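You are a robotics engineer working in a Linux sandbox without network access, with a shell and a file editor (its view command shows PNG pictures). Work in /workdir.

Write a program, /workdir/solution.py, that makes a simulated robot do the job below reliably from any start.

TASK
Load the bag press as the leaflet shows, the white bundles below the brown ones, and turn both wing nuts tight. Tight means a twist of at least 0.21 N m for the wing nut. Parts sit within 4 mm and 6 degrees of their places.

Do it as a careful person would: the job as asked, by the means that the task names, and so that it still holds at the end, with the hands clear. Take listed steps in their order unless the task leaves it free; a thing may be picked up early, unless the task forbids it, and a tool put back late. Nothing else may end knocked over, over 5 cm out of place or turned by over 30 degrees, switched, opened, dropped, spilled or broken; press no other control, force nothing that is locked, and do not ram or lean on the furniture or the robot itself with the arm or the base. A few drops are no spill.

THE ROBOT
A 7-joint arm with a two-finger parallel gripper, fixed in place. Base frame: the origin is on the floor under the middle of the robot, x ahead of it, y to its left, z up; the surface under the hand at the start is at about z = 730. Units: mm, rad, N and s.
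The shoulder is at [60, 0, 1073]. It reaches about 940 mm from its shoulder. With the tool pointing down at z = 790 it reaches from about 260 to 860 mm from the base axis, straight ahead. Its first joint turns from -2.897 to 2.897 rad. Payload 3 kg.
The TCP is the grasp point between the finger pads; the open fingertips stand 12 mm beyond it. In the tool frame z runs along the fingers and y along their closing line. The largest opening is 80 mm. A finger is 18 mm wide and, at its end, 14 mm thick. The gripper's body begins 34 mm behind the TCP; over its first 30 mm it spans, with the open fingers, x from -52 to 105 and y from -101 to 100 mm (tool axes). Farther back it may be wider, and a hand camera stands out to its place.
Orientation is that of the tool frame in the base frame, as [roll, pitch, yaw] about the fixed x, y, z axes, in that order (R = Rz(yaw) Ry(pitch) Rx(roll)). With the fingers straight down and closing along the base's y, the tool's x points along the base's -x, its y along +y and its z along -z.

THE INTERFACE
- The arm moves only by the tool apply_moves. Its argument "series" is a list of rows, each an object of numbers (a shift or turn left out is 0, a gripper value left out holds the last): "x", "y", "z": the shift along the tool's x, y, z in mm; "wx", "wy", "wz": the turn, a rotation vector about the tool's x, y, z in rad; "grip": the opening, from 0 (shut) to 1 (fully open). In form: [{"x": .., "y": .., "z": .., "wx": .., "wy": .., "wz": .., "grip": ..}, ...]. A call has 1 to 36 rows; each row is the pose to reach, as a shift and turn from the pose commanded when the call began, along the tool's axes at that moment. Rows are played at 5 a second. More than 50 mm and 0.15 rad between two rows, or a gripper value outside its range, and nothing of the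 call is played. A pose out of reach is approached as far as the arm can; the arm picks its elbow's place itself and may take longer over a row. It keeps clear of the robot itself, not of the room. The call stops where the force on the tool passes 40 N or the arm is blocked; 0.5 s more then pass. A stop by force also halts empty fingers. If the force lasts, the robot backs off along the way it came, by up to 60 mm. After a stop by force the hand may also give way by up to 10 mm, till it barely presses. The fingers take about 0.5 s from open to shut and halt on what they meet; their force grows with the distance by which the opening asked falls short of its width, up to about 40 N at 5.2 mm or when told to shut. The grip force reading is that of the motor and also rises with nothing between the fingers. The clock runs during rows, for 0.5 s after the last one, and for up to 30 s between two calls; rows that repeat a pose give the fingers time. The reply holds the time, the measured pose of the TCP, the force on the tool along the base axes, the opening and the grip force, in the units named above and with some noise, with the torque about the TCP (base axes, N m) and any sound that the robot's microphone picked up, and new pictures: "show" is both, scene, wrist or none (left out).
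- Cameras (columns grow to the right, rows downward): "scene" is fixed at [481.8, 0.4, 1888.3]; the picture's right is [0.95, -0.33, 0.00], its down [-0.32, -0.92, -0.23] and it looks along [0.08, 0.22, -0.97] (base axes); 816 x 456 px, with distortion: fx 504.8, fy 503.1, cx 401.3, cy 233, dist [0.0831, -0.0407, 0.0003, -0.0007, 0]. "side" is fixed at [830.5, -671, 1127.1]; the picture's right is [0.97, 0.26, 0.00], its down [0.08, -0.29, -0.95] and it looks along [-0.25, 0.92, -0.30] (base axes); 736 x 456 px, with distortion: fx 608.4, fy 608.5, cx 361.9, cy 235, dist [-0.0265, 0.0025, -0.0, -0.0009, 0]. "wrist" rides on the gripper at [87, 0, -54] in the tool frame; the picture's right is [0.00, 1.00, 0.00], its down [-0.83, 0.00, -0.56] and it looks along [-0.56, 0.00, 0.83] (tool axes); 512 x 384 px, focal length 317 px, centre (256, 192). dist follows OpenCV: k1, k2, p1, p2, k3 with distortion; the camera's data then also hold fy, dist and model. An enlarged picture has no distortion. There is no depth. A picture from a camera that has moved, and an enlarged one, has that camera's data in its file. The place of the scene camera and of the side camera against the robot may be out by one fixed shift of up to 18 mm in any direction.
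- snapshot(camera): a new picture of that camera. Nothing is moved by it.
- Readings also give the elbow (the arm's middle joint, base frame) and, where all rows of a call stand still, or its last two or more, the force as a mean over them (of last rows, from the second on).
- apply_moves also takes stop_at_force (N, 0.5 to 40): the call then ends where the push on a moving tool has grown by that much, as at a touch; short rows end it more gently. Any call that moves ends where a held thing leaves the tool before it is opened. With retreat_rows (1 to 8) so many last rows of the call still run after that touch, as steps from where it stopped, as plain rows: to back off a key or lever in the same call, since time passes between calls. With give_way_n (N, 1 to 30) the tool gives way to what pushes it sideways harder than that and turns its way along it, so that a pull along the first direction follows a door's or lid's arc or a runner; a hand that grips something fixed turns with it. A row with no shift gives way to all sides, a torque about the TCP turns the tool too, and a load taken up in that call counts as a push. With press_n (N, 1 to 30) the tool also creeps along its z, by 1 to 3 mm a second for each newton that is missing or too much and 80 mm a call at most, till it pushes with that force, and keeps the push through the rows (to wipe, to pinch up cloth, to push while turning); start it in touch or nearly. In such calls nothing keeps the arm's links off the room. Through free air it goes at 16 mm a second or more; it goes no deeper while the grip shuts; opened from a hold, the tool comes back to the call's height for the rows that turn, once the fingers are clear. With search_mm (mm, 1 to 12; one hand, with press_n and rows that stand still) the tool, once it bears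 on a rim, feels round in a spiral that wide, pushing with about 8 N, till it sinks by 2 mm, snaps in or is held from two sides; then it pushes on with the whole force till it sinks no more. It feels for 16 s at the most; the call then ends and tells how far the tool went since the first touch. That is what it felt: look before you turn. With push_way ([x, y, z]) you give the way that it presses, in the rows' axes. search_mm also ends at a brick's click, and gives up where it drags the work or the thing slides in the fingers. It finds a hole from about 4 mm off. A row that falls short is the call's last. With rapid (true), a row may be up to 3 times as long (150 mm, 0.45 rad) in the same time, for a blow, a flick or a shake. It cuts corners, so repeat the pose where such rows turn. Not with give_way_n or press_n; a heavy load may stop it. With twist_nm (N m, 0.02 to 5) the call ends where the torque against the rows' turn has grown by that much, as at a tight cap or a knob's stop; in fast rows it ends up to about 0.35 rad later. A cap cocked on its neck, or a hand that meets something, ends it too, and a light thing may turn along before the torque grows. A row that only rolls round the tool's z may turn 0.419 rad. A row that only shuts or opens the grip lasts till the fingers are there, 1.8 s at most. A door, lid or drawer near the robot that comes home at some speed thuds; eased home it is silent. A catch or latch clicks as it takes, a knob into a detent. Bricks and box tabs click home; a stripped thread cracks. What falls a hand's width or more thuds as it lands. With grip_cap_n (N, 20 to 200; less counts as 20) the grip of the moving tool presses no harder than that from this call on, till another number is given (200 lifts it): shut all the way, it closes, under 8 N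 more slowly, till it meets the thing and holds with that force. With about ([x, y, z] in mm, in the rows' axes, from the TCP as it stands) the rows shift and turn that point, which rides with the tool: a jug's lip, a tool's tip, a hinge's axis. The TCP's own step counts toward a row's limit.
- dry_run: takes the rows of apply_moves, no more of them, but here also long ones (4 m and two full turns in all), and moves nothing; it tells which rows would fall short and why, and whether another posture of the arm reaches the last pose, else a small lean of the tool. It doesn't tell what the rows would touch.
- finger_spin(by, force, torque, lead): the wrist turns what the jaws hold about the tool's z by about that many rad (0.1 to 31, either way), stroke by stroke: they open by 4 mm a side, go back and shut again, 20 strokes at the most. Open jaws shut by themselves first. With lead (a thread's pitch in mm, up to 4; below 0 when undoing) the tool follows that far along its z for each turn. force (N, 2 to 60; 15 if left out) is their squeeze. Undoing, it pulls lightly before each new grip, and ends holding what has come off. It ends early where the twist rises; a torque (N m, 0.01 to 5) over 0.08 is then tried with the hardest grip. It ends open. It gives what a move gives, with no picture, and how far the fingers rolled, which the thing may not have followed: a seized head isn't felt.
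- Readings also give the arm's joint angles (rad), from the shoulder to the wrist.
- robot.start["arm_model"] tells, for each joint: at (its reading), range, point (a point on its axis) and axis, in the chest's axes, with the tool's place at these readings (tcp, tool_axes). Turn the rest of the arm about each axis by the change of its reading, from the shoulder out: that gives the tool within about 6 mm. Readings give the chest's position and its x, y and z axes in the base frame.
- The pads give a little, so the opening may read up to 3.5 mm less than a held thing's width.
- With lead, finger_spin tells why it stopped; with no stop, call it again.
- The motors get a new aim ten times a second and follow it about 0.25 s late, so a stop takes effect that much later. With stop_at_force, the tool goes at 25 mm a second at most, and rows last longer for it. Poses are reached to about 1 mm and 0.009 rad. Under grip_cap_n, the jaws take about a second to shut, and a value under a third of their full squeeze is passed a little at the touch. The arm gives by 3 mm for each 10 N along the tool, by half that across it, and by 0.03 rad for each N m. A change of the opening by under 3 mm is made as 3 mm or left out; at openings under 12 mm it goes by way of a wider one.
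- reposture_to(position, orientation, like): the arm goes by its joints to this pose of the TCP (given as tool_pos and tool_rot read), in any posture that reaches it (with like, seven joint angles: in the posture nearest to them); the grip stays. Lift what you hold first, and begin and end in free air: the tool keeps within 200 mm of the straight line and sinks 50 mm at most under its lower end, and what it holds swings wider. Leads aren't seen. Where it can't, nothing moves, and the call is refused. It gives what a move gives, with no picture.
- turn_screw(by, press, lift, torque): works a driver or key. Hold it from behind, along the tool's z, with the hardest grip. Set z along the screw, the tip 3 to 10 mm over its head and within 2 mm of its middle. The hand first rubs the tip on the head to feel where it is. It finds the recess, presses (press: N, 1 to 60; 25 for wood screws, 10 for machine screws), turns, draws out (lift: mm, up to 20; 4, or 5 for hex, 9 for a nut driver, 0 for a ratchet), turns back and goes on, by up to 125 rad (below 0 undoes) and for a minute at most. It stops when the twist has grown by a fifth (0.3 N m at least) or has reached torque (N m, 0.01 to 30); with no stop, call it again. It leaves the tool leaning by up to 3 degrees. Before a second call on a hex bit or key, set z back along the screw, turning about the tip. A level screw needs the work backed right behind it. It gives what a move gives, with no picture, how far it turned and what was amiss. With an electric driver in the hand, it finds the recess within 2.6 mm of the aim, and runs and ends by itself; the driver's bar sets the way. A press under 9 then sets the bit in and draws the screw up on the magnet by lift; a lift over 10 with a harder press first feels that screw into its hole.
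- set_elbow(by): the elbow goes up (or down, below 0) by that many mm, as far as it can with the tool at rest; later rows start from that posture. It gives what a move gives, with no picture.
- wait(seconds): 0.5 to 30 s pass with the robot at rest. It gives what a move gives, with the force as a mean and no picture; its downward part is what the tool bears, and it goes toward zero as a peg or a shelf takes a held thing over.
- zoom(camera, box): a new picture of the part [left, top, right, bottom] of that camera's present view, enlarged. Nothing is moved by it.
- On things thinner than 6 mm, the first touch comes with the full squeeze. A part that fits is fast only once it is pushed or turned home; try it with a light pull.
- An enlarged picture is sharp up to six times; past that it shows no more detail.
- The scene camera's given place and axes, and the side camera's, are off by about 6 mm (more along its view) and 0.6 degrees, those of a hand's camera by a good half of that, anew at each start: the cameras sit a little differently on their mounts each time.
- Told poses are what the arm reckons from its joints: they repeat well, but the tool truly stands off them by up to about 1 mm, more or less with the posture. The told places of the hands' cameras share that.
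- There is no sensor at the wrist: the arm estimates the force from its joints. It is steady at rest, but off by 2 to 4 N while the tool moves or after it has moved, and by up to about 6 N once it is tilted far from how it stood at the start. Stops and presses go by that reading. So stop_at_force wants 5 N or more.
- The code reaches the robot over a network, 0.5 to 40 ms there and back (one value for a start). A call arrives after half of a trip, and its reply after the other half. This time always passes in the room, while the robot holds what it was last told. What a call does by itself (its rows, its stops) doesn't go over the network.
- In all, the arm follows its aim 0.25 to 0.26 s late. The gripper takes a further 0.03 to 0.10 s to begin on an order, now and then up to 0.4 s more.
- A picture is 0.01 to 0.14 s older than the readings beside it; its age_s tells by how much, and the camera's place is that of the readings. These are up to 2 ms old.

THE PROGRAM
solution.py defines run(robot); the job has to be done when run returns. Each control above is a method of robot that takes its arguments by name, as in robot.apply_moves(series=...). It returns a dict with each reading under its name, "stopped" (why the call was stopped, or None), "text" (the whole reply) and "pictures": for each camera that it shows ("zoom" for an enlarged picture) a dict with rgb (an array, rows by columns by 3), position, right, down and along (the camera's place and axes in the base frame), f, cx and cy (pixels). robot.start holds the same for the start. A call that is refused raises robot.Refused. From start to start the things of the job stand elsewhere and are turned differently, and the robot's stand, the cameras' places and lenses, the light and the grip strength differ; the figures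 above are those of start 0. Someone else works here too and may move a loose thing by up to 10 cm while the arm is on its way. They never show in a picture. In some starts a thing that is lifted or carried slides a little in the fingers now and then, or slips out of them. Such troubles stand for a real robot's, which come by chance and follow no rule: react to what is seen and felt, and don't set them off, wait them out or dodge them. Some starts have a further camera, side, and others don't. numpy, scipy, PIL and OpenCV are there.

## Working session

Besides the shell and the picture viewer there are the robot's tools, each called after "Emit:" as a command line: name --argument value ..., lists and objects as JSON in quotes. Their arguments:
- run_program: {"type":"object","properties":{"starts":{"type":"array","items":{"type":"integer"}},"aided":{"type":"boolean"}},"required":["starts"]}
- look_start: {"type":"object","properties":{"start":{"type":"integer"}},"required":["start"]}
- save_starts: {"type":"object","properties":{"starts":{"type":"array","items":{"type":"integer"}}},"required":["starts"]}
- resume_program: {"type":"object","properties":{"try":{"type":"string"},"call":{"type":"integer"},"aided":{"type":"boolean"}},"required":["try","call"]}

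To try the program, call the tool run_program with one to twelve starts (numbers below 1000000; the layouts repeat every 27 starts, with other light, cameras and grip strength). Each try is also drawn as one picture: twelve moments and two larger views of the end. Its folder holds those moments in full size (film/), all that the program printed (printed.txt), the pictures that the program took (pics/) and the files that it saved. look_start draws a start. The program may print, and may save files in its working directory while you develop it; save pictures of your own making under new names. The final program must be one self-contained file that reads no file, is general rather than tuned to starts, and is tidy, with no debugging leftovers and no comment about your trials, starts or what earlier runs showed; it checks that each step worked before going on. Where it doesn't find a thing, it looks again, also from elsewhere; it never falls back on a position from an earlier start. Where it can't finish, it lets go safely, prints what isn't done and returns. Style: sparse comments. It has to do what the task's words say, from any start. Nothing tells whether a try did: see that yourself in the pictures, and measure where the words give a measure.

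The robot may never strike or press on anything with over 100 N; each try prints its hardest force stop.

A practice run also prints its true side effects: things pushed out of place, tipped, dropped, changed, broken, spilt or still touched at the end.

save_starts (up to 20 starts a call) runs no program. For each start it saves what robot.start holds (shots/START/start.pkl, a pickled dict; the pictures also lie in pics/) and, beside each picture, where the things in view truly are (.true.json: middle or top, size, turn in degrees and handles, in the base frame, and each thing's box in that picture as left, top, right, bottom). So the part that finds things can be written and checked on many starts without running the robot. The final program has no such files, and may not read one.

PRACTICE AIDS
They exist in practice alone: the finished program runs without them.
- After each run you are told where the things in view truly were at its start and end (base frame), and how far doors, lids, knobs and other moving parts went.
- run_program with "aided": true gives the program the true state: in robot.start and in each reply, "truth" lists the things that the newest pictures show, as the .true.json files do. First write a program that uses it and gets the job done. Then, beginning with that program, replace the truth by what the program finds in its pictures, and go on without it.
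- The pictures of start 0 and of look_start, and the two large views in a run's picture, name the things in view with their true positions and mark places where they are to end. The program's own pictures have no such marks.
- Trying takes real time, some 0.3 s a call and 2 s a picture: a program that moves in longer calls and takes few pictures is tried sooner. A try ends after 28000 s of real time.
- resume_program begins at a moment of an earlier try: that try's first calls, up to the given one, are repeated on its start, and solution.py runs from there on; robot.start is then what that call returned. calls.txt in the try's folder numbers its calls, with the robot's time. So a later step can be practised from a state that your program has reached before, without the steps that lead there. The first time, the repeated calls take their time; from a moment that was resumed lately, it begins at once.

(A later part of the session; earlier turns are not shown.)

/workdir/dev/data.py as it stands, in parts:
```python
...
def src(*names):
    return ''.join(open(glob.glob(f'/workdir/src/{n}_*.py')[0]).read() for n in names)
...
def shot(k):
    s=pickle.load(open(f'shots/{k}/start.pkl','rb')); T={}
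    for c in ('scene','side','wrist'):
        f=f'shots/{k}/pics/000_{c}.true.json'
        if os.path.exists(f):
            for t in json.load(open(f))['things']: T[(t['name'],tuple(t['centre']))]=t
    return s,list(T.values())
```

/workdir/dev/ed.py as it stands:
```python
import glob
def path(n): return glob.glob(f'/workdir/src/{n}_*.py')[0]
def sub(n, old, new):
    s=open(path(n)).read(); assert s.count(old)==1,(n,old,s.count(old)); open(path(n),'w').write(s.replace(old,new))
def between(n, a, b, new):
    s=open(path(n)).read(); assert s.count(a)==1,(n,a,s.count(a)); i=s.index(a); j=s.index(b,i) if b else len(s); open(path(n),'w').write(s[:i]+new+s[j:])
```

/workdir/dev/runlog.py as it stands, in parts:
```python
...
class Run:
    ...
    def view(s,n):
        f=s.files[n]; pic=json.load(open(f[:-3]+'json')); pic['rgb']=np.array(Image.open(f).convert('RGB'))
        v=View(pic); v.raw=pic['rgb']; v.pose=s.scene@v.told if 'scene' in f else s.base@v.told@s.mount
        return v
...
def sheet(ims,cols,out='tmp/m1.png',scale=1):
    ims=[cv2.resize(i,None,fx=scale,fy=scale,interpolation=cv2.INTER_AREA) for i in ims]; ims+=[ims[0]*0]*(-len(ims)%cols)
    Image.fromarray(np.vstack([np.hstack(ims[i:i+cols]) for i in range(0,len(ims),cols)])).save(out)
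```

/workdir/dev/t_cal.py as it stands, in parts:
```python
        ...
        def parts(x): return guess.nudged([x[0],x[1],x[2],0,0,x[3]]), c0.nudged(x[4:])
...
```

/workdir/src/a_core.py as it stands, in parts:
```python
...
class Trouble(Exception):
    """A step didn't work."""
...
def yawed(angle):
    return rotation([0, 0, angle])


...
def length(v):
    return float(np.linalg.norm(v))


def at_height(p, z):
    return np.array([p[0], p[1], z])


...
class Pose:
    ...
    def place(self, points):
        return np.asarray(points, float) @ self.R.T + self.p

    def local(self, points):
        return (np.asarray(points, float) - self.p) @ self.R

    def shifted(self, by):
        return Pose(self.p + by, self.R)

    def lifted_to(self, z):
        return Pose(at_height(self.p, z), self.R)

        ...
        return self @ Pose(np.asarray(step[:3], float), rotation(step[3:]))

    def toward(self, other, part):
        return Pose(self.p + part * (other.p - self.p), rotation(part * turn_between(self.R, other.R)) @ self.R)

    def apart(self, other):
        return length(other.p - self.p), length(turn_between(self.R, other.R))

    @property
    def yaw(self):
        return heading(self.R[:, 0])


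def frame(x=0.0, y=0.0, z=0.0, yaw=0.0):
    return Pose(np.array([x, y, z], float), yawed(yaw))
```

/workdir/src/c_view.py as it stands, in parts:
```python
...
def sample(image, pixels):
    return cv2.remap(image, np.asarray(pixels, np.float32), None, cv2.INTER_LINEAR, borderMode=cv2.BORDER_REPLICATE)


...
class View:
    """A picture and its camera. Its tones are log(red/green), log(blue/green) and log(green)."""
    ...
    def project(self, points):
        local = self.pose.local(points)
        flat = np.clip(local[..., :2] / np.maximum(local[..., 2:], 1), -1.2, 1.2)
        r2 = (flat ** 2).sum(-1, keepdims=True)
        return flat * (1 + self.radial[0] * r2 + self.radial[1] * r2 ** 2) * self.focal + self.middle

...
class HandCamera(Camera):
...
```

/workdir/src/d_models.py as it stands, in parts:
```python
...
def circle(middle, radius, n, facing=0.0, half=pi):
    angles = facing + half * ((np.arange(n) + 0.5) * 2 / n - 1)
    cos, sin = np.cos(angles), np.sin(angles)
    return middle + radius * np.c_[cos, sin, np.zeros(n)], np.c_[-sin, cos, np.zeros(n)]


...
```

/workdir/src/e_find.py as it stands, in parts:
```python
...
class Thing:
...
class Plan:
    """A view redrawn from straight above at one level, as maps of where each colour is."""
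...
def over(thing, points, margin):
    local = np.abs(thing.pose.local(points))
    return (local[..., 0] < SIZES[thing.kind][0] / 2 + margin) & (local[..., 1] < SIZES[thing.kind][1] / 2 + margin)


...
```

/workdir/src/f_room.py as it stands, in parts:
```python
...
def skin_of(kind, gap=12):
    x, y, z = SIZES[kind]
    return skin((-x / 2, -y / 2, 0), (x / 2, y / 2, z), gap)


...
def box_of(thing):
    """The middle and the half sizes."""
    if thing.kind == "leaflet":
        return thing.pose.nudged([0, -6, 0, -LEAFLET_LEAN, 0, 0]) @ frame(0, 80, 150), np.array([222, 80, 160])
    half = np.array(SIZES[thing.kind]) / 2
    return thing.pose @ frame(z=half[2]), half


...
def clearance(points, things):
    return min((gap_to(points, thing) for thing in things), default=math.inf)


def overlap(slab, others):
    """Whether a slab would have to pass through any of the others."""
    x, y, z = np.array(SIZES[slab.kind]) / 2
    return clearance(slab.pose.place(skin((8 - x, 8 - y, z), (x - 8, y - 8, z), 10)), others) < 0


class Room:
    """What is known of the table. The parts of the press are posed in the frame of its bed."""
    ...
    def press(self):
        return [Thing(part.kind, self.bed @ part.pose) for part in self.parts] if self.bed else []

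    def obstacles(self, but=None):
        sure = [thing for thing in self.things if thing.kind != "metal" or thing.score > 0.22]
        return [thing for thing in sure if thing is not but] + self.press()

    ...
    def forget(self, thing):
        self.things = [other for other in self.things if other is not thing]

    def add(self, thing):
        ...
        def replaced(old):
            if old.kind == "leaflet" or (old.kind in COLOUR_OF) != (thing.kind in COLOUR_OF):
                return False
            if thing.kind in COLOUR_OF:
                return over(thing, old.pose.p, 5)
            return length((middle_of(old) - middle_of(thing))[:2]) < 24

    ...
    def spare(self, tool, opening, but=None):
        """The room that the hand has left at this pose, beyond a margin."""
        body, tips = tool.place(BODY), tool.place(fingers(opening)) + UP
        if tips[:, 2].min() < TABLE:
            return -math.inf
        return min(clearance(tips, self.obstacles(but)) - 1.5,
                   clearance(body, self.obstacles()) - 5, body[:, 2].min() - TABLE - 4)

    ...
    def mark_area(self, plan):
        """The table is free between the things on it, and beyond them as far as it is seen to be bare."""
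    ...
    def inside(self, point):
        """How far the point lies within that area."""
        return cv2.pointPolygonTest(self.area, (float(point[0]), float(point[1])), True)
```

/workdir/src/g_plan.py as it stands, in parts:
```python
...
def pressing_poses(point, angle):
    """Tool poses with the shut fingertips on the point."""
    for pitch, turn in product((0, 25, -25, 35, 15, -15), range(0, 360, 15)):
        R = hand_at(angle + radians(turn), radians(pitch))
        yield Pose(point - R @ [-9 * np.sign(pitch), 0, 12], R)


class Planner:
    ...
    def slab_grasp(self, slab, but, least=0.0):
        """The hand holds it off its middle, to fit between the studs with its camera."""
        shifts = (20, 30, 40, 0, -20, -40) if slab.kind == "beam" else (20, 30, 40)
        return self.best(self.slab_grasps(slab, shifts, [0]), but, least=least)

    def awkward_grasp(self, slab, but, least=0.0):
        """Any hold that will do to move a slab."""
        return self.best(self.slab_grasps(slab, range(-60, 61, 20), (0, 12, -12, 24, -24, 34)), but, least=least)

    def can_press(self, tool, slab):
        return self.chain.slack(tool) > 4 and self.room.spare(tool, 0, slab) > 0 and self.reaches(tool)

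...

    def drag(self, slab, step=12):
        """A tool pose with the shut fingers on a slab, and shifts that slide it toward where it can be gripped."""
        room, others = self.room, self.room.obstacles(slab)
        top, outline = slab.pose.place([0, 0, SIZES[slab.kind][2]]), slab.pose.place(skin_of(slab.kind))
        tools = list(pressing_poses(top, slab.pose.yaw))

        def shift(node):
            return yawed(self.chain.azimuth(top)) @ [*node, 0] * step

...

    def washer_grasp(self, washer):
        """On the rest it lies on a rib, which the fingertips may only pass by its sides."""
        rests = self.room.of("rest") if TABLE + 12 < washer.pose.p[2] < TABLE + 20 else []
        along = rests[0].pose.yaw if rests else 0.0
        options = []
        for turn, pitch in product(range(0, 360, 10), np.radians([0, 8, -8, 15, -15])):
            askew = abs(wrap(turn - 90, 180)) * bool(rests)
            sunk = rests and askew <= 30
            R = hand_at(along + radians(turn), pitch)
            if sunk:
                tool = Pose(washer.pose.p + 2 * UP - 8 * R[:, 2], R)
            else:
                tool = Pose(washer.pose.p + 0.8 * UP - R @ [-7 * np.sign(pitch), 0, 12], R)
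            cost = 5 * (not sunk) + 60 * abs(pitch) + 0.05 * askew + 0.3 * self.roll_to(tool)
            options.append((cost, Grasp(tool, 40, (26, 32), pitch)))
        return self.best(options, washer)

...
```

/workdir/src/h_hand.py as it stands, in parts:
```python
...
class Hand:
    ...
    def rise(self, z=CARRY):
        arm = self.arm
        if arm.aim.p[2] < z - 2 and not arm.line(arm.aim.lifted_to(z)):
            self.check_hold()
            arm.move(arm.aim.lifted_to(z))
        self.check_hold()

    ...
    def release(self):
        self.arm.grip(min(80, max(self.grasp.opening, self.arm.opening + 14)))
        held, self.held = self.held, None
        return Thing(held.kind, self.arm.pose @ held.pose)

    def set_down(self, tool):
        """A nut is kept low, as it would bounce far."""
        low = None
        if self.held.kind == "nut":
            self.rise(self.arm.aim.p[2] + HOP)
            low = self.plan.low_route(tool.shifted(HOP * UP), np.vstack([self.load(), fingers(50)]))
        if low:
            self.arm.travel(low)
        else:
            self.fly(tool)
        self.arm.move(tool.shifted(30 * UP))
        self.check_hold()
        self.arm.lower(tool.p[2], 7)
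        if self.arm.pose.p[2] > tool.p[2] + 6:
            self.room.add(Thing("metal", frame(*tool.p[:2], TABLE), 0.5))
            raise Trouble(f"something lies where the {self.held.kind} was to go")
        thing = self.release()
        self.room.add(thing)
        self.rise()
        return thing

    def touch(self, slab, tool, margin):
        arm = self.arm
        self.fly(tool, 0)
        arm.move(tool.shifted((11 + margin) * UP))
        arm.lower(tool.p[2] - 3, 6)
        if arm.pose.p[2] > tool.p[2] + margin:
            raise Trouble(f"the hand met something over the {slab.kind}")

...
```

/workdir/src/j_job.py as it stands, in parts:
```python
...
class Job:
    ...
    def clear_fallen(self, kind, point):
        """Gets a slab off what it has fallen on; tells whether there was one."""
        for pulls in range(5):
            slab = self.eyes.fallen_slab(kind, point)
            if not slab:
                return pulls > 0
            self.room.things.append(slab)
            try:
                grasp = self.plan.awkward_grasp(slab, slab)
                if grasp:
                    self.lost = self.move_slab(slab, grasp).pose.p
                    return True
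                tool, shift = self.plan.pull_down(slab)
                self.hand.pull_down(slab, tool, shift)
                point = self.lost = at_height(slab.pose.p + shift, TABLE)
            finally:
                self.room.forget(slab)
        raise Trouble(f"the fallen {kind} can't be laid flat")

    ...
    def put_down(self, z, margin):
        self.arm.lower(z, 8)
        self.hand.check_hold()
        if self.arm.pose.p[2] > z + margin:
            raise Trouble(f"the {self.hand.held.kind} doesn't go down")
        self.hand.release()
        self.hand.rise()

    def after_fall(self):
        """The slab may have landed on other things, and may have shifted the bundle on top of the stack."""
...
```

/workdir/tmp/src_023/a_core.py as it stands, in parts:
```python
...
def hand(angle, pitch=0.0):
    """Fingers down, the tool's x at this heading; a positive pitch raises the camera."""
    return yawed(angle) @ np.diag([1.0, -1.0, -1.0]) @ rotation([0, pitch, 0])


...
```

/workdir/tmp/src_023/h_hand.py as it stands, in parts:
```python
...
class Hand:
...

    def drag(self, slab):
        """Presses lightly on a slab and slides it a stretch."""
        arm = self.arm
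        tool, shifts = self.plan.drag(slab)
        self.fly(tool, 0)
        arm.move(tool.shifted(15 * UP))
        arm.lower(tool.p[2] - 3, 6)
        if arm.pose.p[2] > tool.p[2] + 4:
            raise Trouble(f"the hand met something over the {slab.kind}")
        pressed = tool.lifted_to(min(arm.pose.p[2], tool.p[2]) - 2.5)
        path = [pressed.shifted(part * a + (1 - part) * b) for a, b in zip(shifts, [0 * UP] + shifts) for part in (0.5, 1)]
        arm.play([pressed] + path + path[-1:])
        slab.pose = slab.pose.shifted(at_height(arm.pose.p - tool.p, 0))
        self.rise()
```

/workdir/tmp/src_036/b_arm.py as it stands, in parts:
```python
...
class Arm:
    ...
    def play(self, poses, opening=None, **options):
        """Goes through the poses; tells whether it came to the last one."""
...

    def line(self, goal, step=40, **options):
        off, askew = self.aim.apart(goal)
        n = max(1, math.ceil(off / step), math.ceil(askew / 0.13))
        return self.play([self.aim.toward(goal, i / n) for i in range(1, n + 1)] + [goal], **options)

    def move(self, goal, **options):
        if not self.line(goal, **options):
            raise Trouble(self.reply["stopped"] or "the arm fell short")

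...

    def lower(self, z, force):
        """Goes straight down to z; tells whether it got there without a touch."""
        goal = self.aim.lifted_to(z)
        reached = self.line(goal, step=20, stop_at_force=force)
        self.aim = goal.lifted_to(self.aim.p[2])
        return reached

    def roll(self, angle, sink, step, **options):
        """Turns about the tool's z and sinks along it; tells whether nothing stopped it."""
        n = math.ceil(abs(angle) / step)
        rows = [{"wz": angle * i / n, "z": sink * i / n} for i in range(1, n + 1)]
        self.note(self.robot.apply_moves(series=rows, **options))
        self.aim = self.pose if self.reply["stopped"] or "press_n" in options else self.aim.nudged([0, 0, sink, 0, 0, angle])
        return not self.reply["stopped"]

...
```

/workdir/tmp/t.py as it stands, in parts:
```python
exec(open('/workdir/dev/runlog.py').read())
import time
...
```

```bash
cd /workdir; ls runs/037_*/room*.pkl; cat dev/t_plan.py | head -40; cat dev/data.py; for r in 62 65 66; do dev/lg 037_start$r '^room|^= drag.*>[0-9.]*$|no room' 700 | head -3; done
```

```text
runs/037_start61/room162.pkl
runs/037_start62/room585.pkl
runs/037_start62/room663.pkl
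runs/037_start62/room676.pkl
runs/037_start62/room689.pkl
runs/037_start62/room703.pkl
runs/037_start62/room716.pkl
runs/037_start62/room729.pkl
runs/037_start62/room742.pkl
runs/037_start62/room755.pkl
runs/037_start62/room770.pkl
runs/037_start62/room782.pkl
runs/037_start62/room795.pkl
runs/037_start62/room808.pkl
runs/037_start65/room315.pkl
runs/037_start65/room335.pkl
runs/037_start65/room747.pkl
runs/037_start65/room758.pkl
runs/037_start65/room772.pkl
runs/037_start65/room783.pkl
runs/037_start65/room797.pkl
runs/037_start65/room808.pkl
runs/037_start65/room822.pkl
runs/037_start65/room836.pkl
runs/037_start65/room847.pkl
runs/037_start65/room861.pkl
runs/037_start66/room276.pkl
runs/037_start66/room289.pkl
runs/037_start66/room302.pkl
runs/037_start66/room315.pkl
runs/037_start66/room328.pkl
runs/037_start66/room341.pkl
runs/037_start66/room354.pkl
runs/037_start66/room367.pkl
runs/037_start66/room380.pkl
runs/037_start66/room393.pkl
exec(open('/workdir/dev/data.py').read()); exec(src('a','b','c','d','e','f','g'))
import time
R_=pickle.load(open('tmp/rooms.pkl','rb'))
class Rb: pass
def setup(k):
    s,_=shot(k); r=Rb(); r.start=s; arm=Arm(r); room=Room()
    room.things=[Thing(n,Pose(p.copy(),R)) for n,p,R in R_[k]]
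    b=room.of('bed')[0]; room.forget(b); room.bed=b.pose; room.mark_area(Plan(View(s['pictures']['scene']),room.bed.p,1000,TABLE,4))
    return room,Planner(arm,HandCamera(arm),room)
def sim(k):
    room,plan=setup(k); msg=[]; t0=time.time()
    for kind in ORDER:
        slab=plan.first_of(kind)[0] if hasattr(plan,'first_of') else min(room.of(kind),key=lambda s:(not plan.slab_grasp(s,s),plan.chain.radius(s.pose.p)))
        for i in range(9):
            if plan.slab_grasp(slab,slab): break
            d=plan.drag(slab)
            if not d:
                g=plan.awkward_grasp(slab,slab)
                if not g: msg.append('FAIL '+kind); break
                room.forget(slab); held=Thing(kind,g.tool.inverse()@slab.pose)
                t=plan.setting_down(held,g.pitch,70,lambda l:plan.slab_grasp(l,None,least=3)); msg.append('awk%d/%d'%(held.pose.p[0],math.degrees(g.pitch))); break
            tool,sh=d
            slab.pose=slab.pose.shifted(sh[-1]); msg.append('%s:%d/%d'%(kind[:3],length(sh[-1]),round(math.degrees(math.asin(tool.R[2,0])))))
        room.forget(slab); room.parts.append(Thing(kind,frame(z=room.top())))
    for i in range(2):
        G=[(w,plan.washer_grasp(w)) for w in room.of('washer')]; G.sort(key=lambda g:g[1] is None); w,g=G[0]
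        if not g: msg.append('FAIL washer')
        elif g.tool.p[2]>757 or g.pitch: msg.append('w%d/%d'%(g.tool.p[2],round(math.degrees(g.pitch))))
        room.forget(w)
    for i in range(2):
        G=[(n,plan.raising_grasp(n,n),plan.loose_grasp(n)) for n in room.of('nut')]; G.sort(key=lambda g:(g[1] is None,g[2] is None)); n,g,l=G[0]
        msg.append('raise%d'%round(math.degrees(g.pitch)) if g else 'loose%d'%round(math.degrees(l.pitch)) if l else 'FAIL nut')
        room.forget(n)
    print(k,'%.0fs'%(time.time()-t0),' '.join(msg),flush=True)
if __name__=='__main__':
    from multiprocessing import Pool
    Pool(2).map(sim,[int(a) for a in sys.argv[1:]] or range(27),1)
import pickle,glob,json,os,sys
import numpy as np
os.chdir('/workdir')
def src(*names):
    return ''.join(open(glob.glob(f'/workdir/src/{n}_*.py')[0]).read() for n in names)
def logs():
    out={}
    for f in sorted(glob.glob('runs/02[01]_start*/log.pkl')):
        out[int(f.split('start')[1].split('/')[0])]=pickle.load(open(f,'rb'))
    return out
def shot(k):
    s=pickle.load(open(f'shots/{k}/start.pkl','rb')); T={}
    for c in ('scene','side','wrist'):
        f=f'shots/{k}/pics/000_{c}.true.json'
        if os.path.exists(f):
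            for t in json.load(open(f))['things']: T[(t['name'],tuple(t['centre']))]=t
    return s,list(T.values())
= drag board<680.8 33.0 730.0 52.8>0.95
room leaflet<584.7 539.8 730.0 -52.8>1.00 beam<526.0 453.4 730.0 145.2>0.78 rest<67.0 670.8 730.0 93.5>0.75 brown bundle<648.7 73.7 730.0 156.1>0.59 metal<224.4 628.8 730.0 0.0>0.50 metal<165.1 692.0 730.0 0.0>0.50 brown bundle<214.2 428.3 730.0 45.7>0.78 metal<342.4 729.8 730.0 0.0>0.63 metal<379.9 538.6 730.0 0.0>0.51 metal<312.4 552.3 730.0 0.0>0.34 metal<273.7 588.6 730.0 0.0>0.32 metal<309.9 728.6 730.0 0.0>0.18 rest<256.4 598.5 730.0 135.2>0.73 board<680.8 33.0 730.0 52.8>0.95 rest<516.0 322.4 730.0 128.7>0.72
= drag board<499.3 344.0 730.0 128.8>0.96
!! clear_fallen there is no room to get at the white bundle
= drag white bundle<759.6 53.5 730.0 84.3>0.76
room leaflet<932.9 44.7 730.0 -87.1>0.99 board<705.5 -258.6 730.0 -0.7>0.96 brown bundle<618.4 342.5 730.0 0.3>0.91 board<645.3 -518.2 730.0 104.0>0.86 brown bundle<601.3 229.0 730.0 9.3>0.85 beam<806.7 -62.3 730.0 85.6>0.73 metal<584.9 418.7 730.0 0.0>0.54 metal<820.9 418.7 730.0 0.0>0.51 metal<756.9 184.7 730.0 0.0>0.44 metal<754.9 238.7 730.0 0.0>0.34 metal<608.9 440.7 730.0 0.0>0.17 white bundle<759.6 53.5 730.0 84.3>0.76 rest<753.1 256.5 730.0 92.7>0.86
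= drag white bundle<579.3 471.4 730.0 135.8>0.82
room leaflet<781.6 484.8 730.0 -53.0>0.96 brown bundle<172.7 640.3 730.0 42.6>0.91 board<821.0 32.5 730.0 5.3>0.88 rest<415.3 653.3 730.0 135.1>0.77 metal<229.6 490.8 730.0 0.0>0.52 metal<241.6 520.8 730.0 0.0>0.21 beam<651.9 478.5 730.0 136.9>0.81 metal<309.6 600.4 730.0 0.0>0.58 metal<507.1 135.4 730.0 0.0>0.26 metal<233.4 407.9 730.0 0.0>0.20 brown bundle<338.7 482.9 730.0 41.9>0.72 board<704.3 169.7 730.0 41.7>0.88 white bundle<549.7 700.6 730.0 172.5>0.72 beam<640.4 550.7 730.0 137.4>0.82 metal<468.4 604.7 730.0 0.0>0.41 metal<429.6 644.7 730.0 0.0>0.40 white bundle<579.3 471.4 730.0 135.8>0.82
!! pick there is no room to get at the white bundle
```

```bash
cd /workdir; cat > dev/t_room.py <<'EOF'
exec(open('/workdir/dev/runlog.py').read()); exec(src('g'))
class Rb: pass
def load(f):
    k=int(f.split('start')[1].split('/')[0]); T,area,bp,bR,n=pickle.load(open(f,'rb'))
    s,_=shot(k%27); r=Rb(); r.start=s; arm=Arm(r); room=Room()
    room.things=[Thing(a,Pose(p,R),sc) for a,p,R,sc in T]; room.area=area; room.bed=Pose(bp,bR)
    for kind in ORDER[:n-3]: room.parts.append(Thing(kind,frame(z=room.top())))
    return room,Planner(arm,HandCamera(arm),room)
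def top(room,extra=(),s=0.45):
    im=np.full((500,500,3),255,np.uint8); c=room.bed.p[:2]
    px=lambda p:np.int32((np.asarray(p)[...,:2]-c)*[s,-s]+250)
    cv2.polylines(im,[px(room.area[:,0])],True,(0,200,0))
    for t in room.things+room.press()+list(extra):
        m,h=box_of(t); q=m.place(np.array([(-1,-1,-1),(1,-1,-1),(1,1,-1),(-1,1,-1)])*h)
        cv2.polylines(im,[px(q)],True,(255,0,0) if t in extra else (0,0,0)); 
        if t.kind not in('stud',): cv2.putText(im,t.kind[:3],tuple(px(m.p).tolist()),0,.35,(0,0,255))
    cv2.circle(im,tuple(px([60,0]).tolist()),5,(255,0,0))
    return im
EOF
cat > tmp/a.py <<'EOF'
exec(open('/workdir/dev/t_room.py').read())
sheet([top(load(f'runs/037_start{f}.pkl')[0]) for f in ('62/room663','65/room747','66/room276')],3)
EOF
python3 tmp/a.py
```

```text
(no output)
```

View /workdir/tmp/m1.png

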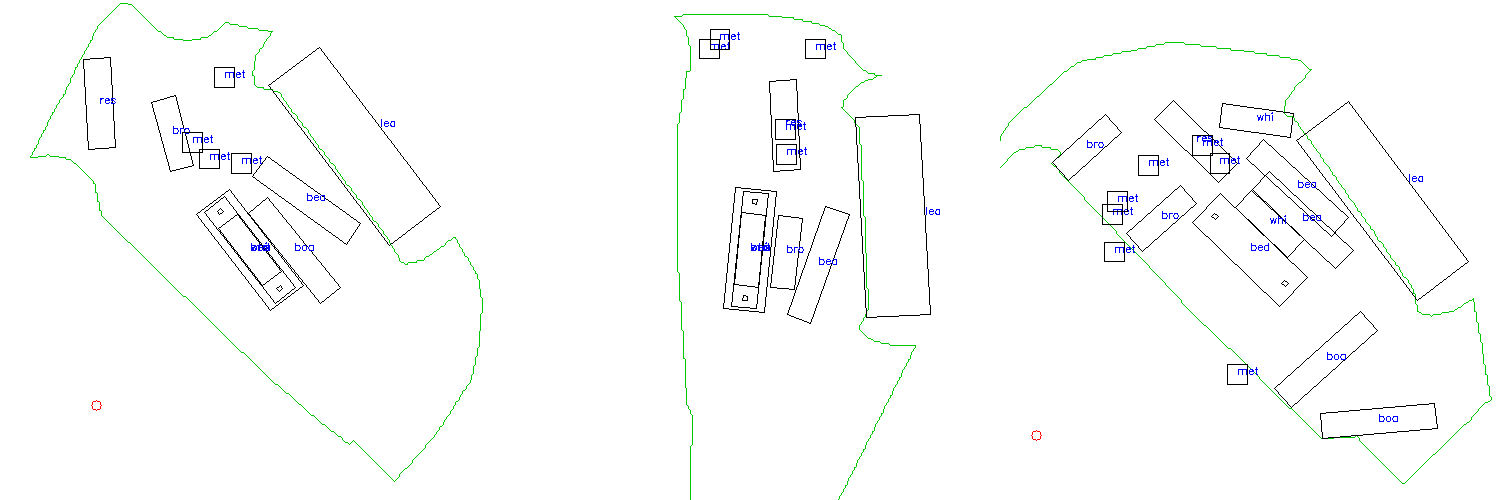

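```bash
cd /workdir; grep -n -A40 "check the white bundle isn't" runs/037_start61/log.txt | grep -v 'key \|reposture' | sed 's/^\([0-9]*\)- */\1 /' | cut -c1-210 | head -34
```

```text
315:    !! check the white bundle isn't where it was
316 > recover #326
317 = grip 80 -> 79.50 <480.2 239.8 925.1 h-179.7/0.0> F [-0.9, -0.3, 0.3] T -0.06 op 79.50 
318 > slab_laid #328
320 pic #331 wrist
321 . fit_stud 0.83
322 = stud_tip -1 1.70 -> [557.3, -160.1, 872.0]
324 pic #334 wrist
325 . fit_stud 0.79
326 = stud_tip 1 1.70 -> [529.7, 54.4, 872.0]
327 = find_studs -> None <543.5 -52.9 730.0 97.3/0.0/0.0>
329 pic #337 wrist
330 = top_slab white bundle -> white bundle<541.3 -31.7 770.0 97.4/0.0/0.0>0.00
331 < slab_laid False
332 > lay_slab #337
334 pic #341 wrist
335 = slabs_in . [480.0, 240.1, 730.0] -> [brown bundle<428.1 320.2 730.0 3.1/0.0/0.0>0.67 brown bundle<485.9 162.6 730.0 176.9/0.0/0.0>0.79 rest<639.2 258.1 730.0 84.8/0.0/0.0>0.81]
336 = look_around [480.0, 240.1, 730.0] -> None metal<357.5 -446.5 730.0 0.0/0.0/0.0>0.18 metal<390.0 402.6 730.0 0.0/0.0/0.0>0.47 metal<548.8 393.9 730.0 0.0/0.0/0.0>0.44 metal<643.8 240.1 730.0 0.0/0.0/0.0>0.
337 > measure_slab white bundle<460.5 239.5 730.0 0.6/0.0/0.0>0.69 #341
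339 pic #344 wrist
340 = slabs_in . [460.5, 239.5, 730.0] -> [brown bundle<485.8 163.7 730.0 176.6/0.0/0.0>0.58 rest<638.8 258.1 730.0 85.0/0.0/0.0>0.87]
341 pic #347 wrist
342 = slabs_in . [460.5, 239.5, 730.0] -> [brown bundle<429.8 319.0 730.0 4.0/0.0/0.0>0.60]
345 pic #352 scene
346 = read_scene . -> None leaflet<807.7 68.9 730.0 -87.2/0.0/0.0>0.99 board<510.4 -250.4 730.0 1.7/0.0/0.0>0.92 brown bundle<488.6 158.4 730.0 -0.2/0.0/0.0>0.90 board<598.6 -461.8 730.0 173.4/0.0/0.0>0.90 brow
347 > measure_slab white bundle<-45.9 655.7 730.0 99.0/0.0/0.0>0.62 #352
349 pic #355 wrist
350 = slabs_in . [-45.9, 655.7, 730.0] -> []
351 STOP #356 stopped in row 13: the force on the tool passed its limit at 40 N (the readings are from after the stop); the commanded pose is now the measured one
352 !! measure_slab stopped in row 13: the force on the tool passed its limit at 40 N (the readings are from after the stop); the commanded pose is now the measured one
353 > recover #356
354 = grip 80 -> 79.50 <-42.0 650.6 925.2 h2.2/-0.1> F [-1.6, -4.6, 2.8] T 0.05 op 79.50 
355 > slab_laid #357
```

```bash
cd /workdir; cat > tmp/a.py <<'EOF'
exec(open('/workdir/dev/runlog.py').read())
r=Run('037_start61')
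ims=[r.view(n).raw for n in (341,344,347)]+[cv2.resize(r.view(352).raw[:, 100:708],(512,384)),r.view(355).raw]
sheet(ims,3)
EOF
python3 tmp/a.py
```

```text
(no output)
```

View /workdir/tmp/m1.png

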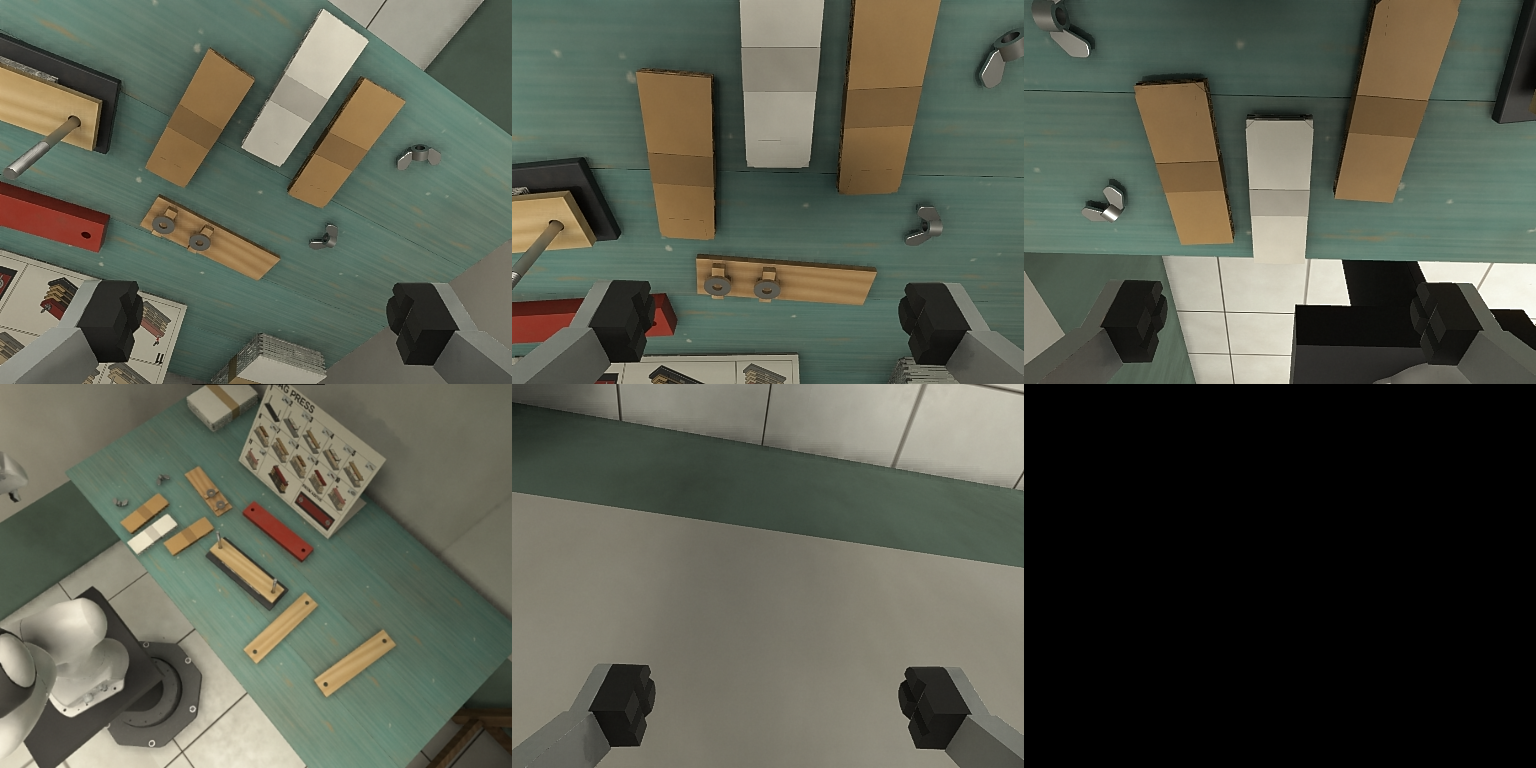

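```bash
cd /workdir; cat > tmp/a.py <<'EOF'
exec(open('/workdir/dev/t_room.py').read())
R_=pickle.load(open('tmp/rooms.pkl','rb'))
ims=[]
for k in (7,11,12,3,20,25):
    s,T=shot(k); v=View(s['pictures']['scene']); room=Room()
    room.things=[Thing(n,Pose(p.copy(),R)) for n,p,R in R_[k]]
    b=room.of('bed')[0]; room.forget(b); room.bed=b.pose
    plan=Plan(v,room.bed.p,1000,TABLE,4); room.mark_area(plan)
    im=np.uint8(sample(v.rgb,v.project(plan.points))*plan.seen[...,None]).copy()
    px=lambda p:np.int32((np.asarray(p)[...,:2]-plan.points[0,0,:2])/4)
    cv2.polylines(im,[px(room.area[:,0])],True,(255,255,0))
    cv2.circle(im,tuple(px([60,0]).tolist()),5,(255,0,0)); cv2.circle(im,tuple(px(s['tool_pos']).tolist()),5,(255,0,255))
    ims.append(im[::-1])
sheet(ims,3)
EOF
python3 tmp/a.py
```

```text
(no output)
```

View /workdir/tmp/m1.png

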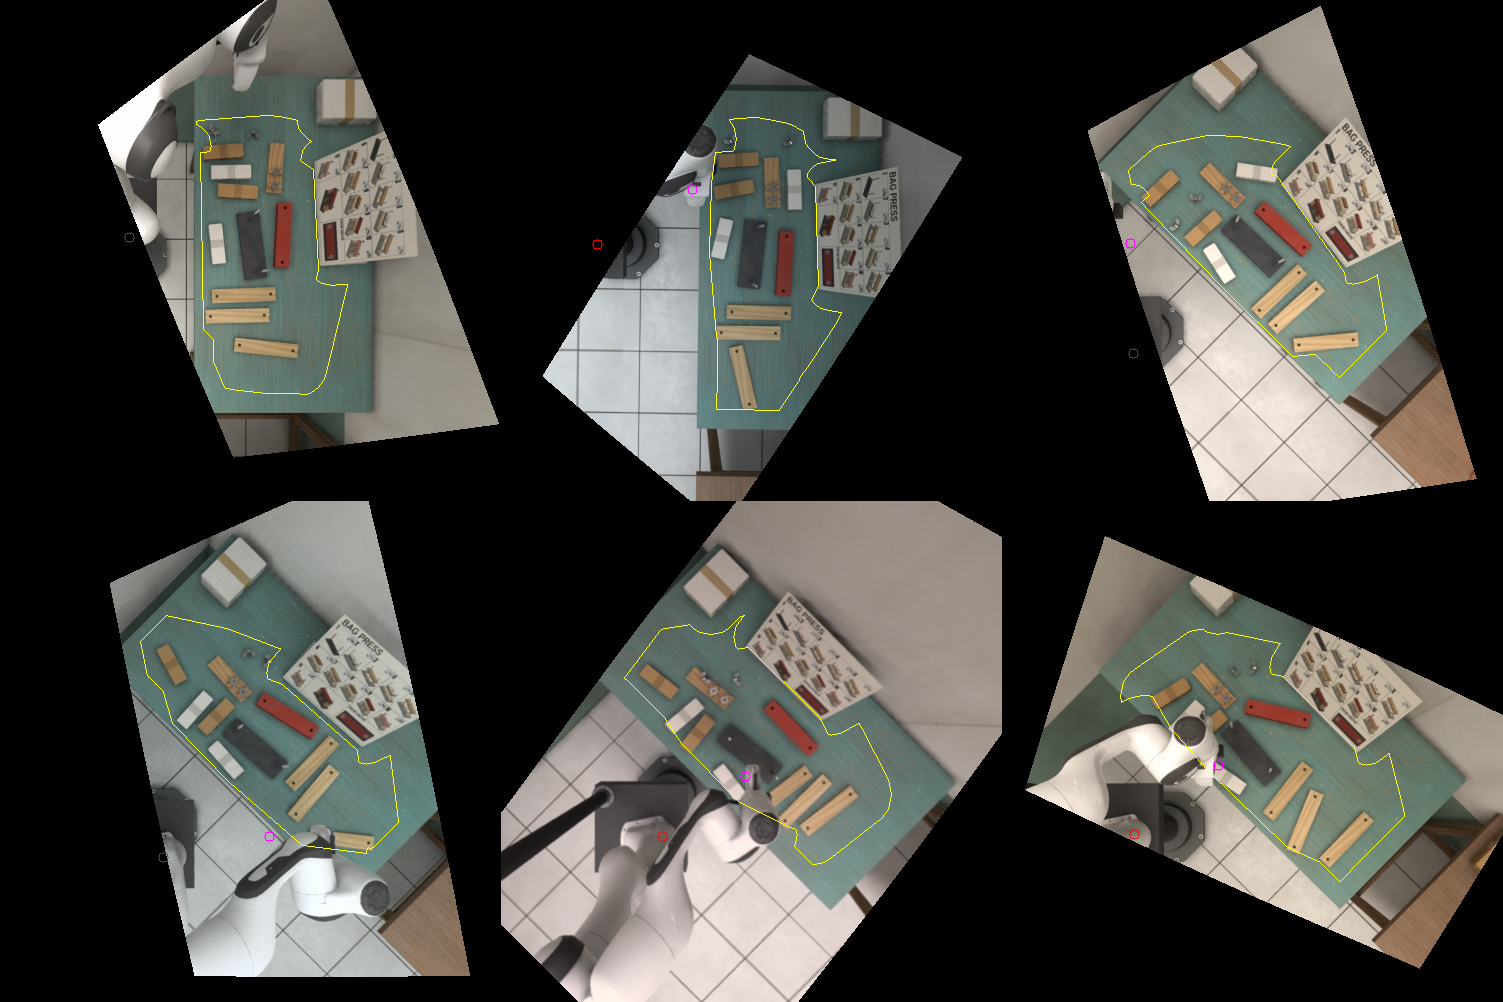

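```bash
cd /workdir; dev/lg 037_start47 'drag|lower|!!|DROP|< measure_slab|< fallen' 200 | grep -B7 -m1 'met something over the board'; echo; for r in 52 62; do dev/lg 037_start$r 'set_down|lower|!!|DROP|move_slab|< fallen' 200 | grep -B6 -m1 'something lies'; echo; done
```

```text
DROP board 9 14 <535.8 287.5 921.7 104.1/-1.5/-0.1>
!! lay_slab the board slipped out
< fallen_slab board<556.4 289.9 740.5 112.1/3.5/9.5>0.96
= lower 760.05 8 -> True <581.2 236.2 761.6 h107.8/20.2> F [-1.2, 0.6, 6.7] T 0.30 op 67.50 
= lower 746.22 7 -> True <643.4 141.1 746.4 h59.9/23.8> F [-0.5, 0.7, 0.0] T 0.16 op 55.30 
< measure_slab board<673.9 194.0 730.0 60.5>0.93
= lower 743.50 8 -> False <684.0 211.2 752.2 h-119.5/0.1> F [-0.8, -0.1, 2.2] T 0.18 op 67.90 3: the force on the tool chang
!! take the hand met something over the board

!! after_fall the brown bundle has been shifted
< fallen_slab brown bundle<521.0 328.1 794.8 122.7/0.8/-0.4>0.63
> move_slab brown bundle<521.0 328.1 794.8 122.7/0.8/-0.4>0.63 G<531.6 311.4 810.2 h122.8/11.2>68 #492
= lower 810.21 8 -> True <532.3 311.5 809.9 h122.8/11.1> F [-0.3, -0.4, -0.4] T -0.10 op 68.00 
> set_down <722.1 130.8 745.2 h120.0/12.0> #503
= lower 745.21 7 -> False <722.3 131.1 753.3 h120.2/12.1> F [0.0, -1.6, 0.3] T -0.10 op 48.20 2: the force on the tool chang
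!! set_down something lies where the brown bundle was to go

= lower 770.75 6 -> False <368.2 328.1 774.4 h132.3/25.0> F [-0.3, -0.8, 1.8] T -0.03 op 0.00 3: the force on the tool chang
< fallen_slab white bundle<415.1 362.8 743.6 -46.1/0.1/-5.2>0.72
> move_slab white bundle<415.1 362.8 743.6 -46.1/0.1/-5.2>0.72 G<402.2 378.1 757.1 h-46.1/-0.1>68 #107
= lower 757.09 8 -> True <402.4 378.7 756.8 h-46.1/-0.1> F [-0.3, -0.8, -0.8] T 0.09 op 67.70 
> set_down <224.4 628.8 743.6 h0.0/0.0> #118
= lower 743.60 7 -> False <224.3 629.6 756.6 h0.1/0.4> F [-1.0, -0.2, 0.1] T 0.08 op 47.70 2: the force on the tool chang
!! set_down something lies where the white bundle was to go
```

```bash
cd /workdir; dev/lg 037_start47 'drag|lower|!!|DROP|< measure_slab|< fallen' 220 | grep -B7 -m1 'drag the hand met'; python3 - <<'EOF'
exec(open('/workdir/dev/ed.py').read())
between('b','    def line(self, goal','    def move(self','''    def steps_to(self, start, goal, step):
        off, askew = start.apart(goal)
        n = max(1, math.ceil(off / step), math.ceil(askew / 0.13))
        return [start.toward(goal, i / n) for i in range(1, n + 1)]

    def line(self, goal, step=40, **options):
        return self.play(self.steps_to(self.aim, goal, step) + [goal], **options)

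''')
between('b','    def lower(self','    def roll(self','''    def lower(self, z, force, gentle=10):
        """Goes straight down to z, slowly for the last mm; tells whether it got there without a touch."""
        goal = self.aim.lifted_to(z)
        near = goal.lifted_to(min(z + gentle, self.aim.p[2]))
        poses = self.steps_to(self.aim, near, 20) + self.steps_to(near, goal, max(2, gentle / 9)) + [goal]
        reached = self.play(poses, stop_at_force=force)
        self.aim = goal.lifted_to(self.aim.p[2])
        return reached

    def ease_off(self):
        """Takes the load off the hand after a touch from above."""
        self.play([self.aim.lifted_to(self.pose.p[2] + 0.5)] * 2)

''')
sub('b','''    def steps_to(self, start, goal, step):
        off, askew = start.apart(goal)
        n = max(1, math.ceil(off / step), math.ceil(askew / 0.13))
        return [start.toward(goal, i / n) for i in range(1, n + 1)]

''','')
s=open(path('b')).read().replace('self.steps_to(self.aim, goal, step)','self.aim.steps_to(goal, step)').replace('self.steps_to(self.aim, near, 20)','self.aim.steps_to(near, 20)').replace('self.steps_to(near, goal,','near.steps_to(goal,')
open(path('b'),'w').write(s)
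sub('a','''    @property
    def yaw''','''    def steps_to(self, other, step):
        off, askew = self.apart(other)
        n = max(1, math.ceil(off / step), math.ceil(askew / 0.13))
        return [self.toward(other, i / n) for i in range(1, n + 1)]

    @property
    def yaw''')
EOF
```

```text
< measure_slab brown bundle<742.6 205.8 730.0 107.4>0.65
= lower 743.50 8 -> True <748.4 187.3 743.6 h107.4/-0.1> F [-0.3, 0.4, 2.0] T 0.08 op 67.50 
= lower 807.61 8 -> True <428.1 325.3 808.7 h140.0/0.0> F [-0.3, -1.1, 5.4] T 0.21 op 47.90 
< measure_slab board<466.0 194.2 730.0 136.0>0.73
= drag board<466.0 194.2 730.0 136.0>0.73 -> [<465.1 197.1 754.7 h-74.0/-25.0> [[-5.6, -16.0, 0.0] [-0.5, -26.8, 0.0]]]
> drag board<466.0 194.2 730.0 136.0>0.73 <465.1 197.1 754.7 h-74.0/-25.0> [[-5.6, -16.0, 0.0] [-0.5, -26.8, 0.0]] #659
= lower 751.68 6 -> False <465.4 198.0 765.1 h-73.7/-25.3> F [-2.2, 0.7, 3.9] T 0.19 op 0.00 1: the force on the tool chang
!! drag the hand met something over the board
```

```bash
cd /workdir; python3 - <<'EOF'
exec(open('/workdir/dev/ed.py').read())
sub('b','near.steps_to(goal, max(2, gentle / 9))','near.steps_to(goal, 2)')
between('h','    def touch(self',None,'''    def slide(self, shifts, depth):
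        """Feels for a slab under the shut fingers, presses lightly on it and draws it along, slowly."""
        arm = self.arm
        if arm.lower(arm.aim.p[2] - depth, 6, depth):
            raise Trouble("the fingers found nothing to press on")
        stops = [arm.aim.lifted_to(arm.pose.p[2] - 3).shifted(shift) for shift in [0 * UP, *shifts]]
        arm.line(stops[0], 0.8)
        arm.play([pose for a, b in zip(stops, stops[1:]) for pose in a.steps_to(b, 2)] + stops[-1:], stop_at_force=15)

    def drag(self, slab, tool, shifts):
        self.fly(tool, 0)
        self.arm.move(tool.shifted(22 * UP))
        self.slide(shifts, 29)
        slab.pose = slab.pose.shifted(at_height(self.arm.pose.p - tool.p, 0))
        self.rise()

    def pull_down(self, tool, shift):
        """Draws a leaning slab off its prop, in stretches, since it sinks on the way."""
        self.fly(tool, 0)
        self.arm.move(tool.shifted(22 * UP))
        for _ in range(4):
            self.slide([shift / 4], 34)
            self.rise(self.arm.pose.p[2] + 5)
        self.rise()


''')
sub('h','''        self.arm.lower(tool.p[2], 7)
        if self.arm.pose.p[2] > tool.p[2] + 6:
''','''        self.arm.lower(tool.p[2], 7, 16)
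        if self.arm.pose.p[2] > tool.p[2] + (15 if self.held.kind in COLOUR_OF else 6):
''')
sub('h','''        thing = self.release()
        self.room.add(thing)''','''        self.arm.ease_off()
        thing = self.release()
        self.room.add(thing)''')
sub('j','''        self.hand.release()
        self.hand.rise()

    def after_fall''','''        self.arm.ease_off()
        self.hand.release()
        self.hand.rise()

    def after_fall''')
sub('j','self.hand.pull_down(slab, tool, shift)','self.hand.pull_down(tool, shift)')
between('g','    def drag(self','        @cache','''    def drag(self, slab):
        """A tool pose with the shut fingers on a slab, and shifts that slide it toward where it can be gripped."""
        x, y, z = SIZES[slab.kind]
        for along, across in product((0, -0.3, 0.3), (0, -0.3, 0.3)):
            tools = list(pressing_poses(slab.pose.place([along * x, across * y, z]), slab.pose.yaw))
            path, works = self.slide_path(slab, tools)
            if len(path) == 1:
                return None
            if path:
                return path
        return None

    def slide_path(self, slab, tools, step=12):
        room, others = self.room, self.room.obstacles(slab)
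        outline = slab.pose.place(skin_of(slab.kind))

        def shift(node):
            return yawed(slab.pose.yaw) @ [*node, 0] * step

''')
s=open(path('g')).read(); i=s.index('    def drag(self'); j=s.index('    def washer_grasp')
open(path('g'),'w').write(s[:i]+'''    def drag(self, slab):
        """A tool pose with the shut fingers on a slab, and shifts that slide it toward where it can be gripped."""
        x, y, z = SIZES[slab.kind]
        for along, across in product((0, -0.3, 0.3), repeat=2):
            tools = list(pressing_poses(slab.pose.place([along * x, across * y, z]), slab.pose.yaw))
            tool, shifts = self.slide_path(slab, tools)
            if tool:
                return (tool, shifts) if shifts else None
        return None

    def slide_path(self, slab, tools, step=12):
        """Searches a grid for the shortest way; gives the tool pose that goes farthest along it, and its shifts."""
        room, others = self.room, self.room.obstacles(slab)
        outline = slab.pose.place(skin_of(slab.kind))

        def shift(node):
            return yawed(slab.pose.yaw) @ [*node, 0] * step

        @cache
        def works(tool, node):
            return self.can_press(tools[tool].shifted(shift(node)), slab)

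        tight = min(6, clearance(outline, others) - 2)
        edge = min(25, room.inside(slab.pose.p)) - 25
        queue, done, path, limit = [(0.0, [(0, 0)])], set(), [], 150
        while queue and queue[0][0] < limit:
            cost, nodes = heapq.heappop(queue)
            node = nodes[-1]
            if node in done:
                continue
            done.add(node)
            moved, gap = Thing(slab.kind, slab.pose.shifted(shift(node))), clearance(outline + shift(node), others)
            if gap < tight or room.inside(moved.pose.p) < edge:
                continue
            if not any(all(works(tool, node) for node in nodes[-2:]) for tool in range(len(tools))):
                continue
            if len(nodes) > 1 and self.slab_grasp(moved, slab, least=5):
                path = nodes
                break
            if not path and self.awkward_grasp(moved, slab, least=2 * (len(nodes) > 1)):
                path, limit = nodes, cost + 14
            for i, j in product((-1, 0, 1), repeat=2):
                more = math.hypot(i, j) * (1 + max(0, 18 - gap) / 8)
                heapq.heappush(queue, (cost + more, nodes + [(node[0] + i, node[1] + j)]))
        legs = [len(list(takewhile(partial(works, tool), path[:14]))) for tool in range(len(tools))]
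        return tools[np.argmax(legs)] if path else None, [shift(node) for node in path[1:max(legs)]]

'''+s[j:])
sub('f','''                return over(thing, old.pose.p, 5)''','''                return over(thing, old.pose.p, 5) or overlap(thing, [old])''')
EOF
cat > tmp/a.py <<'EOF'
exec(open('/workdir/dev/t_room.py').read())
import time
for f,i in (('62/room663',None),('65/room747',None),('66/room276',None)):
    room,plan=load(f'runs/037_start{f}.pkl')
    slab=min(room.of(*ORDER),key=lambda t:length(t.pose.p-room.bed.p)); room.forget(slab); room.add(slab)
    for k in range(5):
        t0=time.time()
        if plan.slab_grasp(slab,slab): print('grasp'); break
        d=plan.drag(slab); print(f,slab.kind,d and (slab.pose.local(d[0].p),round(math.degrees(math.asin(d[0].R[2,0]))),d[1][-1]@slab.pose.R),'%.0fs'%(time.time()-t0))
        if not d: print('awk',bool(plan.awkward_grasp(slab,slab))); break
        slab.pose=slab.pose.shifted(d[1][-1])
EOF
python3 tmp/a.py
```

```text
62/room663 board (array([ -0. , -16.8,  22. ]), 0, array([-96., -12.,   0.])) 16s
grasp
65/room747 brown bundle None 64s
awk False
66/room276 white bundle (array([ 0.  ,  5.59, 29.92]), -15, array([-156.,    0.,    0.])) 14s
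grasp
```

```bash
cd /workdir; cat > tmp/a.py <<'EOF'
exec(open('/workdir/dev/t_room.py').read())
room,plan=load('runs/037_start65/room747.pkl')
slab=min(room.of(*ORDER),key=lambda t:length(t.pose.p-room.bed.p)); room.forget(slab); room.add(slab)
print(room.bed.local(slab.pose.p),room.top(),clearance(slab.pose.place(skin_of(slab.kind)),room.obstacles(slab)))
x,y,z=SIZES[slab.kind]
for a,c in product((0,-.3,.3),repeat=2):
    T=list(pressing_poses(slab.pose.place([a*x,c*y,z]),slab.pose.yaw))
    sp=np.array([room.spare(t,0,slab) for t in T]); print(a,c,sum(plan.can_press(t,slab) for t in T),(sp>0).sum(),sp.max().round(1))
for dx in range(-200,201,40):
    m=Thing(slab.kind,slab.pose@frame(dx)); print(dx,round(clearance(m.pose.place(skin_of(slab.kind)),room.obstacles(slab)),1),round(room.inside(m.pose.p)),bool(plan.awkward_grasp(m,slab)),bool(plan.slab_grasp(m,slab)))
EOF
python3 tmp/a.py
```

```text
[  1.61 -81.17  -0.09] 92 2.9797545346551857
0 0 2 4 2.7
0 -0.3 2 10 16.7
0 0.3 0 1 2.0
-0.3 0 2 4 2.3
-0.3 -0.3 2 10 14.3
-0.3 0.3 0 1 2.0
0.3 0 1 3 2.0
0.3 -0.3 2 9 16.3
0.3 0.3 0 0 -2.3
-200 -7.3 187 True False
-160 -7.7 180 True False
-120 -7.3 181 True False
-80 -7.7 188 False False
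-40 -6.3 183 False False
0 3.0 175 False False
40 8.8 171 False False
80 9.2 162 False False
120 -4.7 158 False False
160 -8.0 150 False False
200 -8.0 146 False False
```

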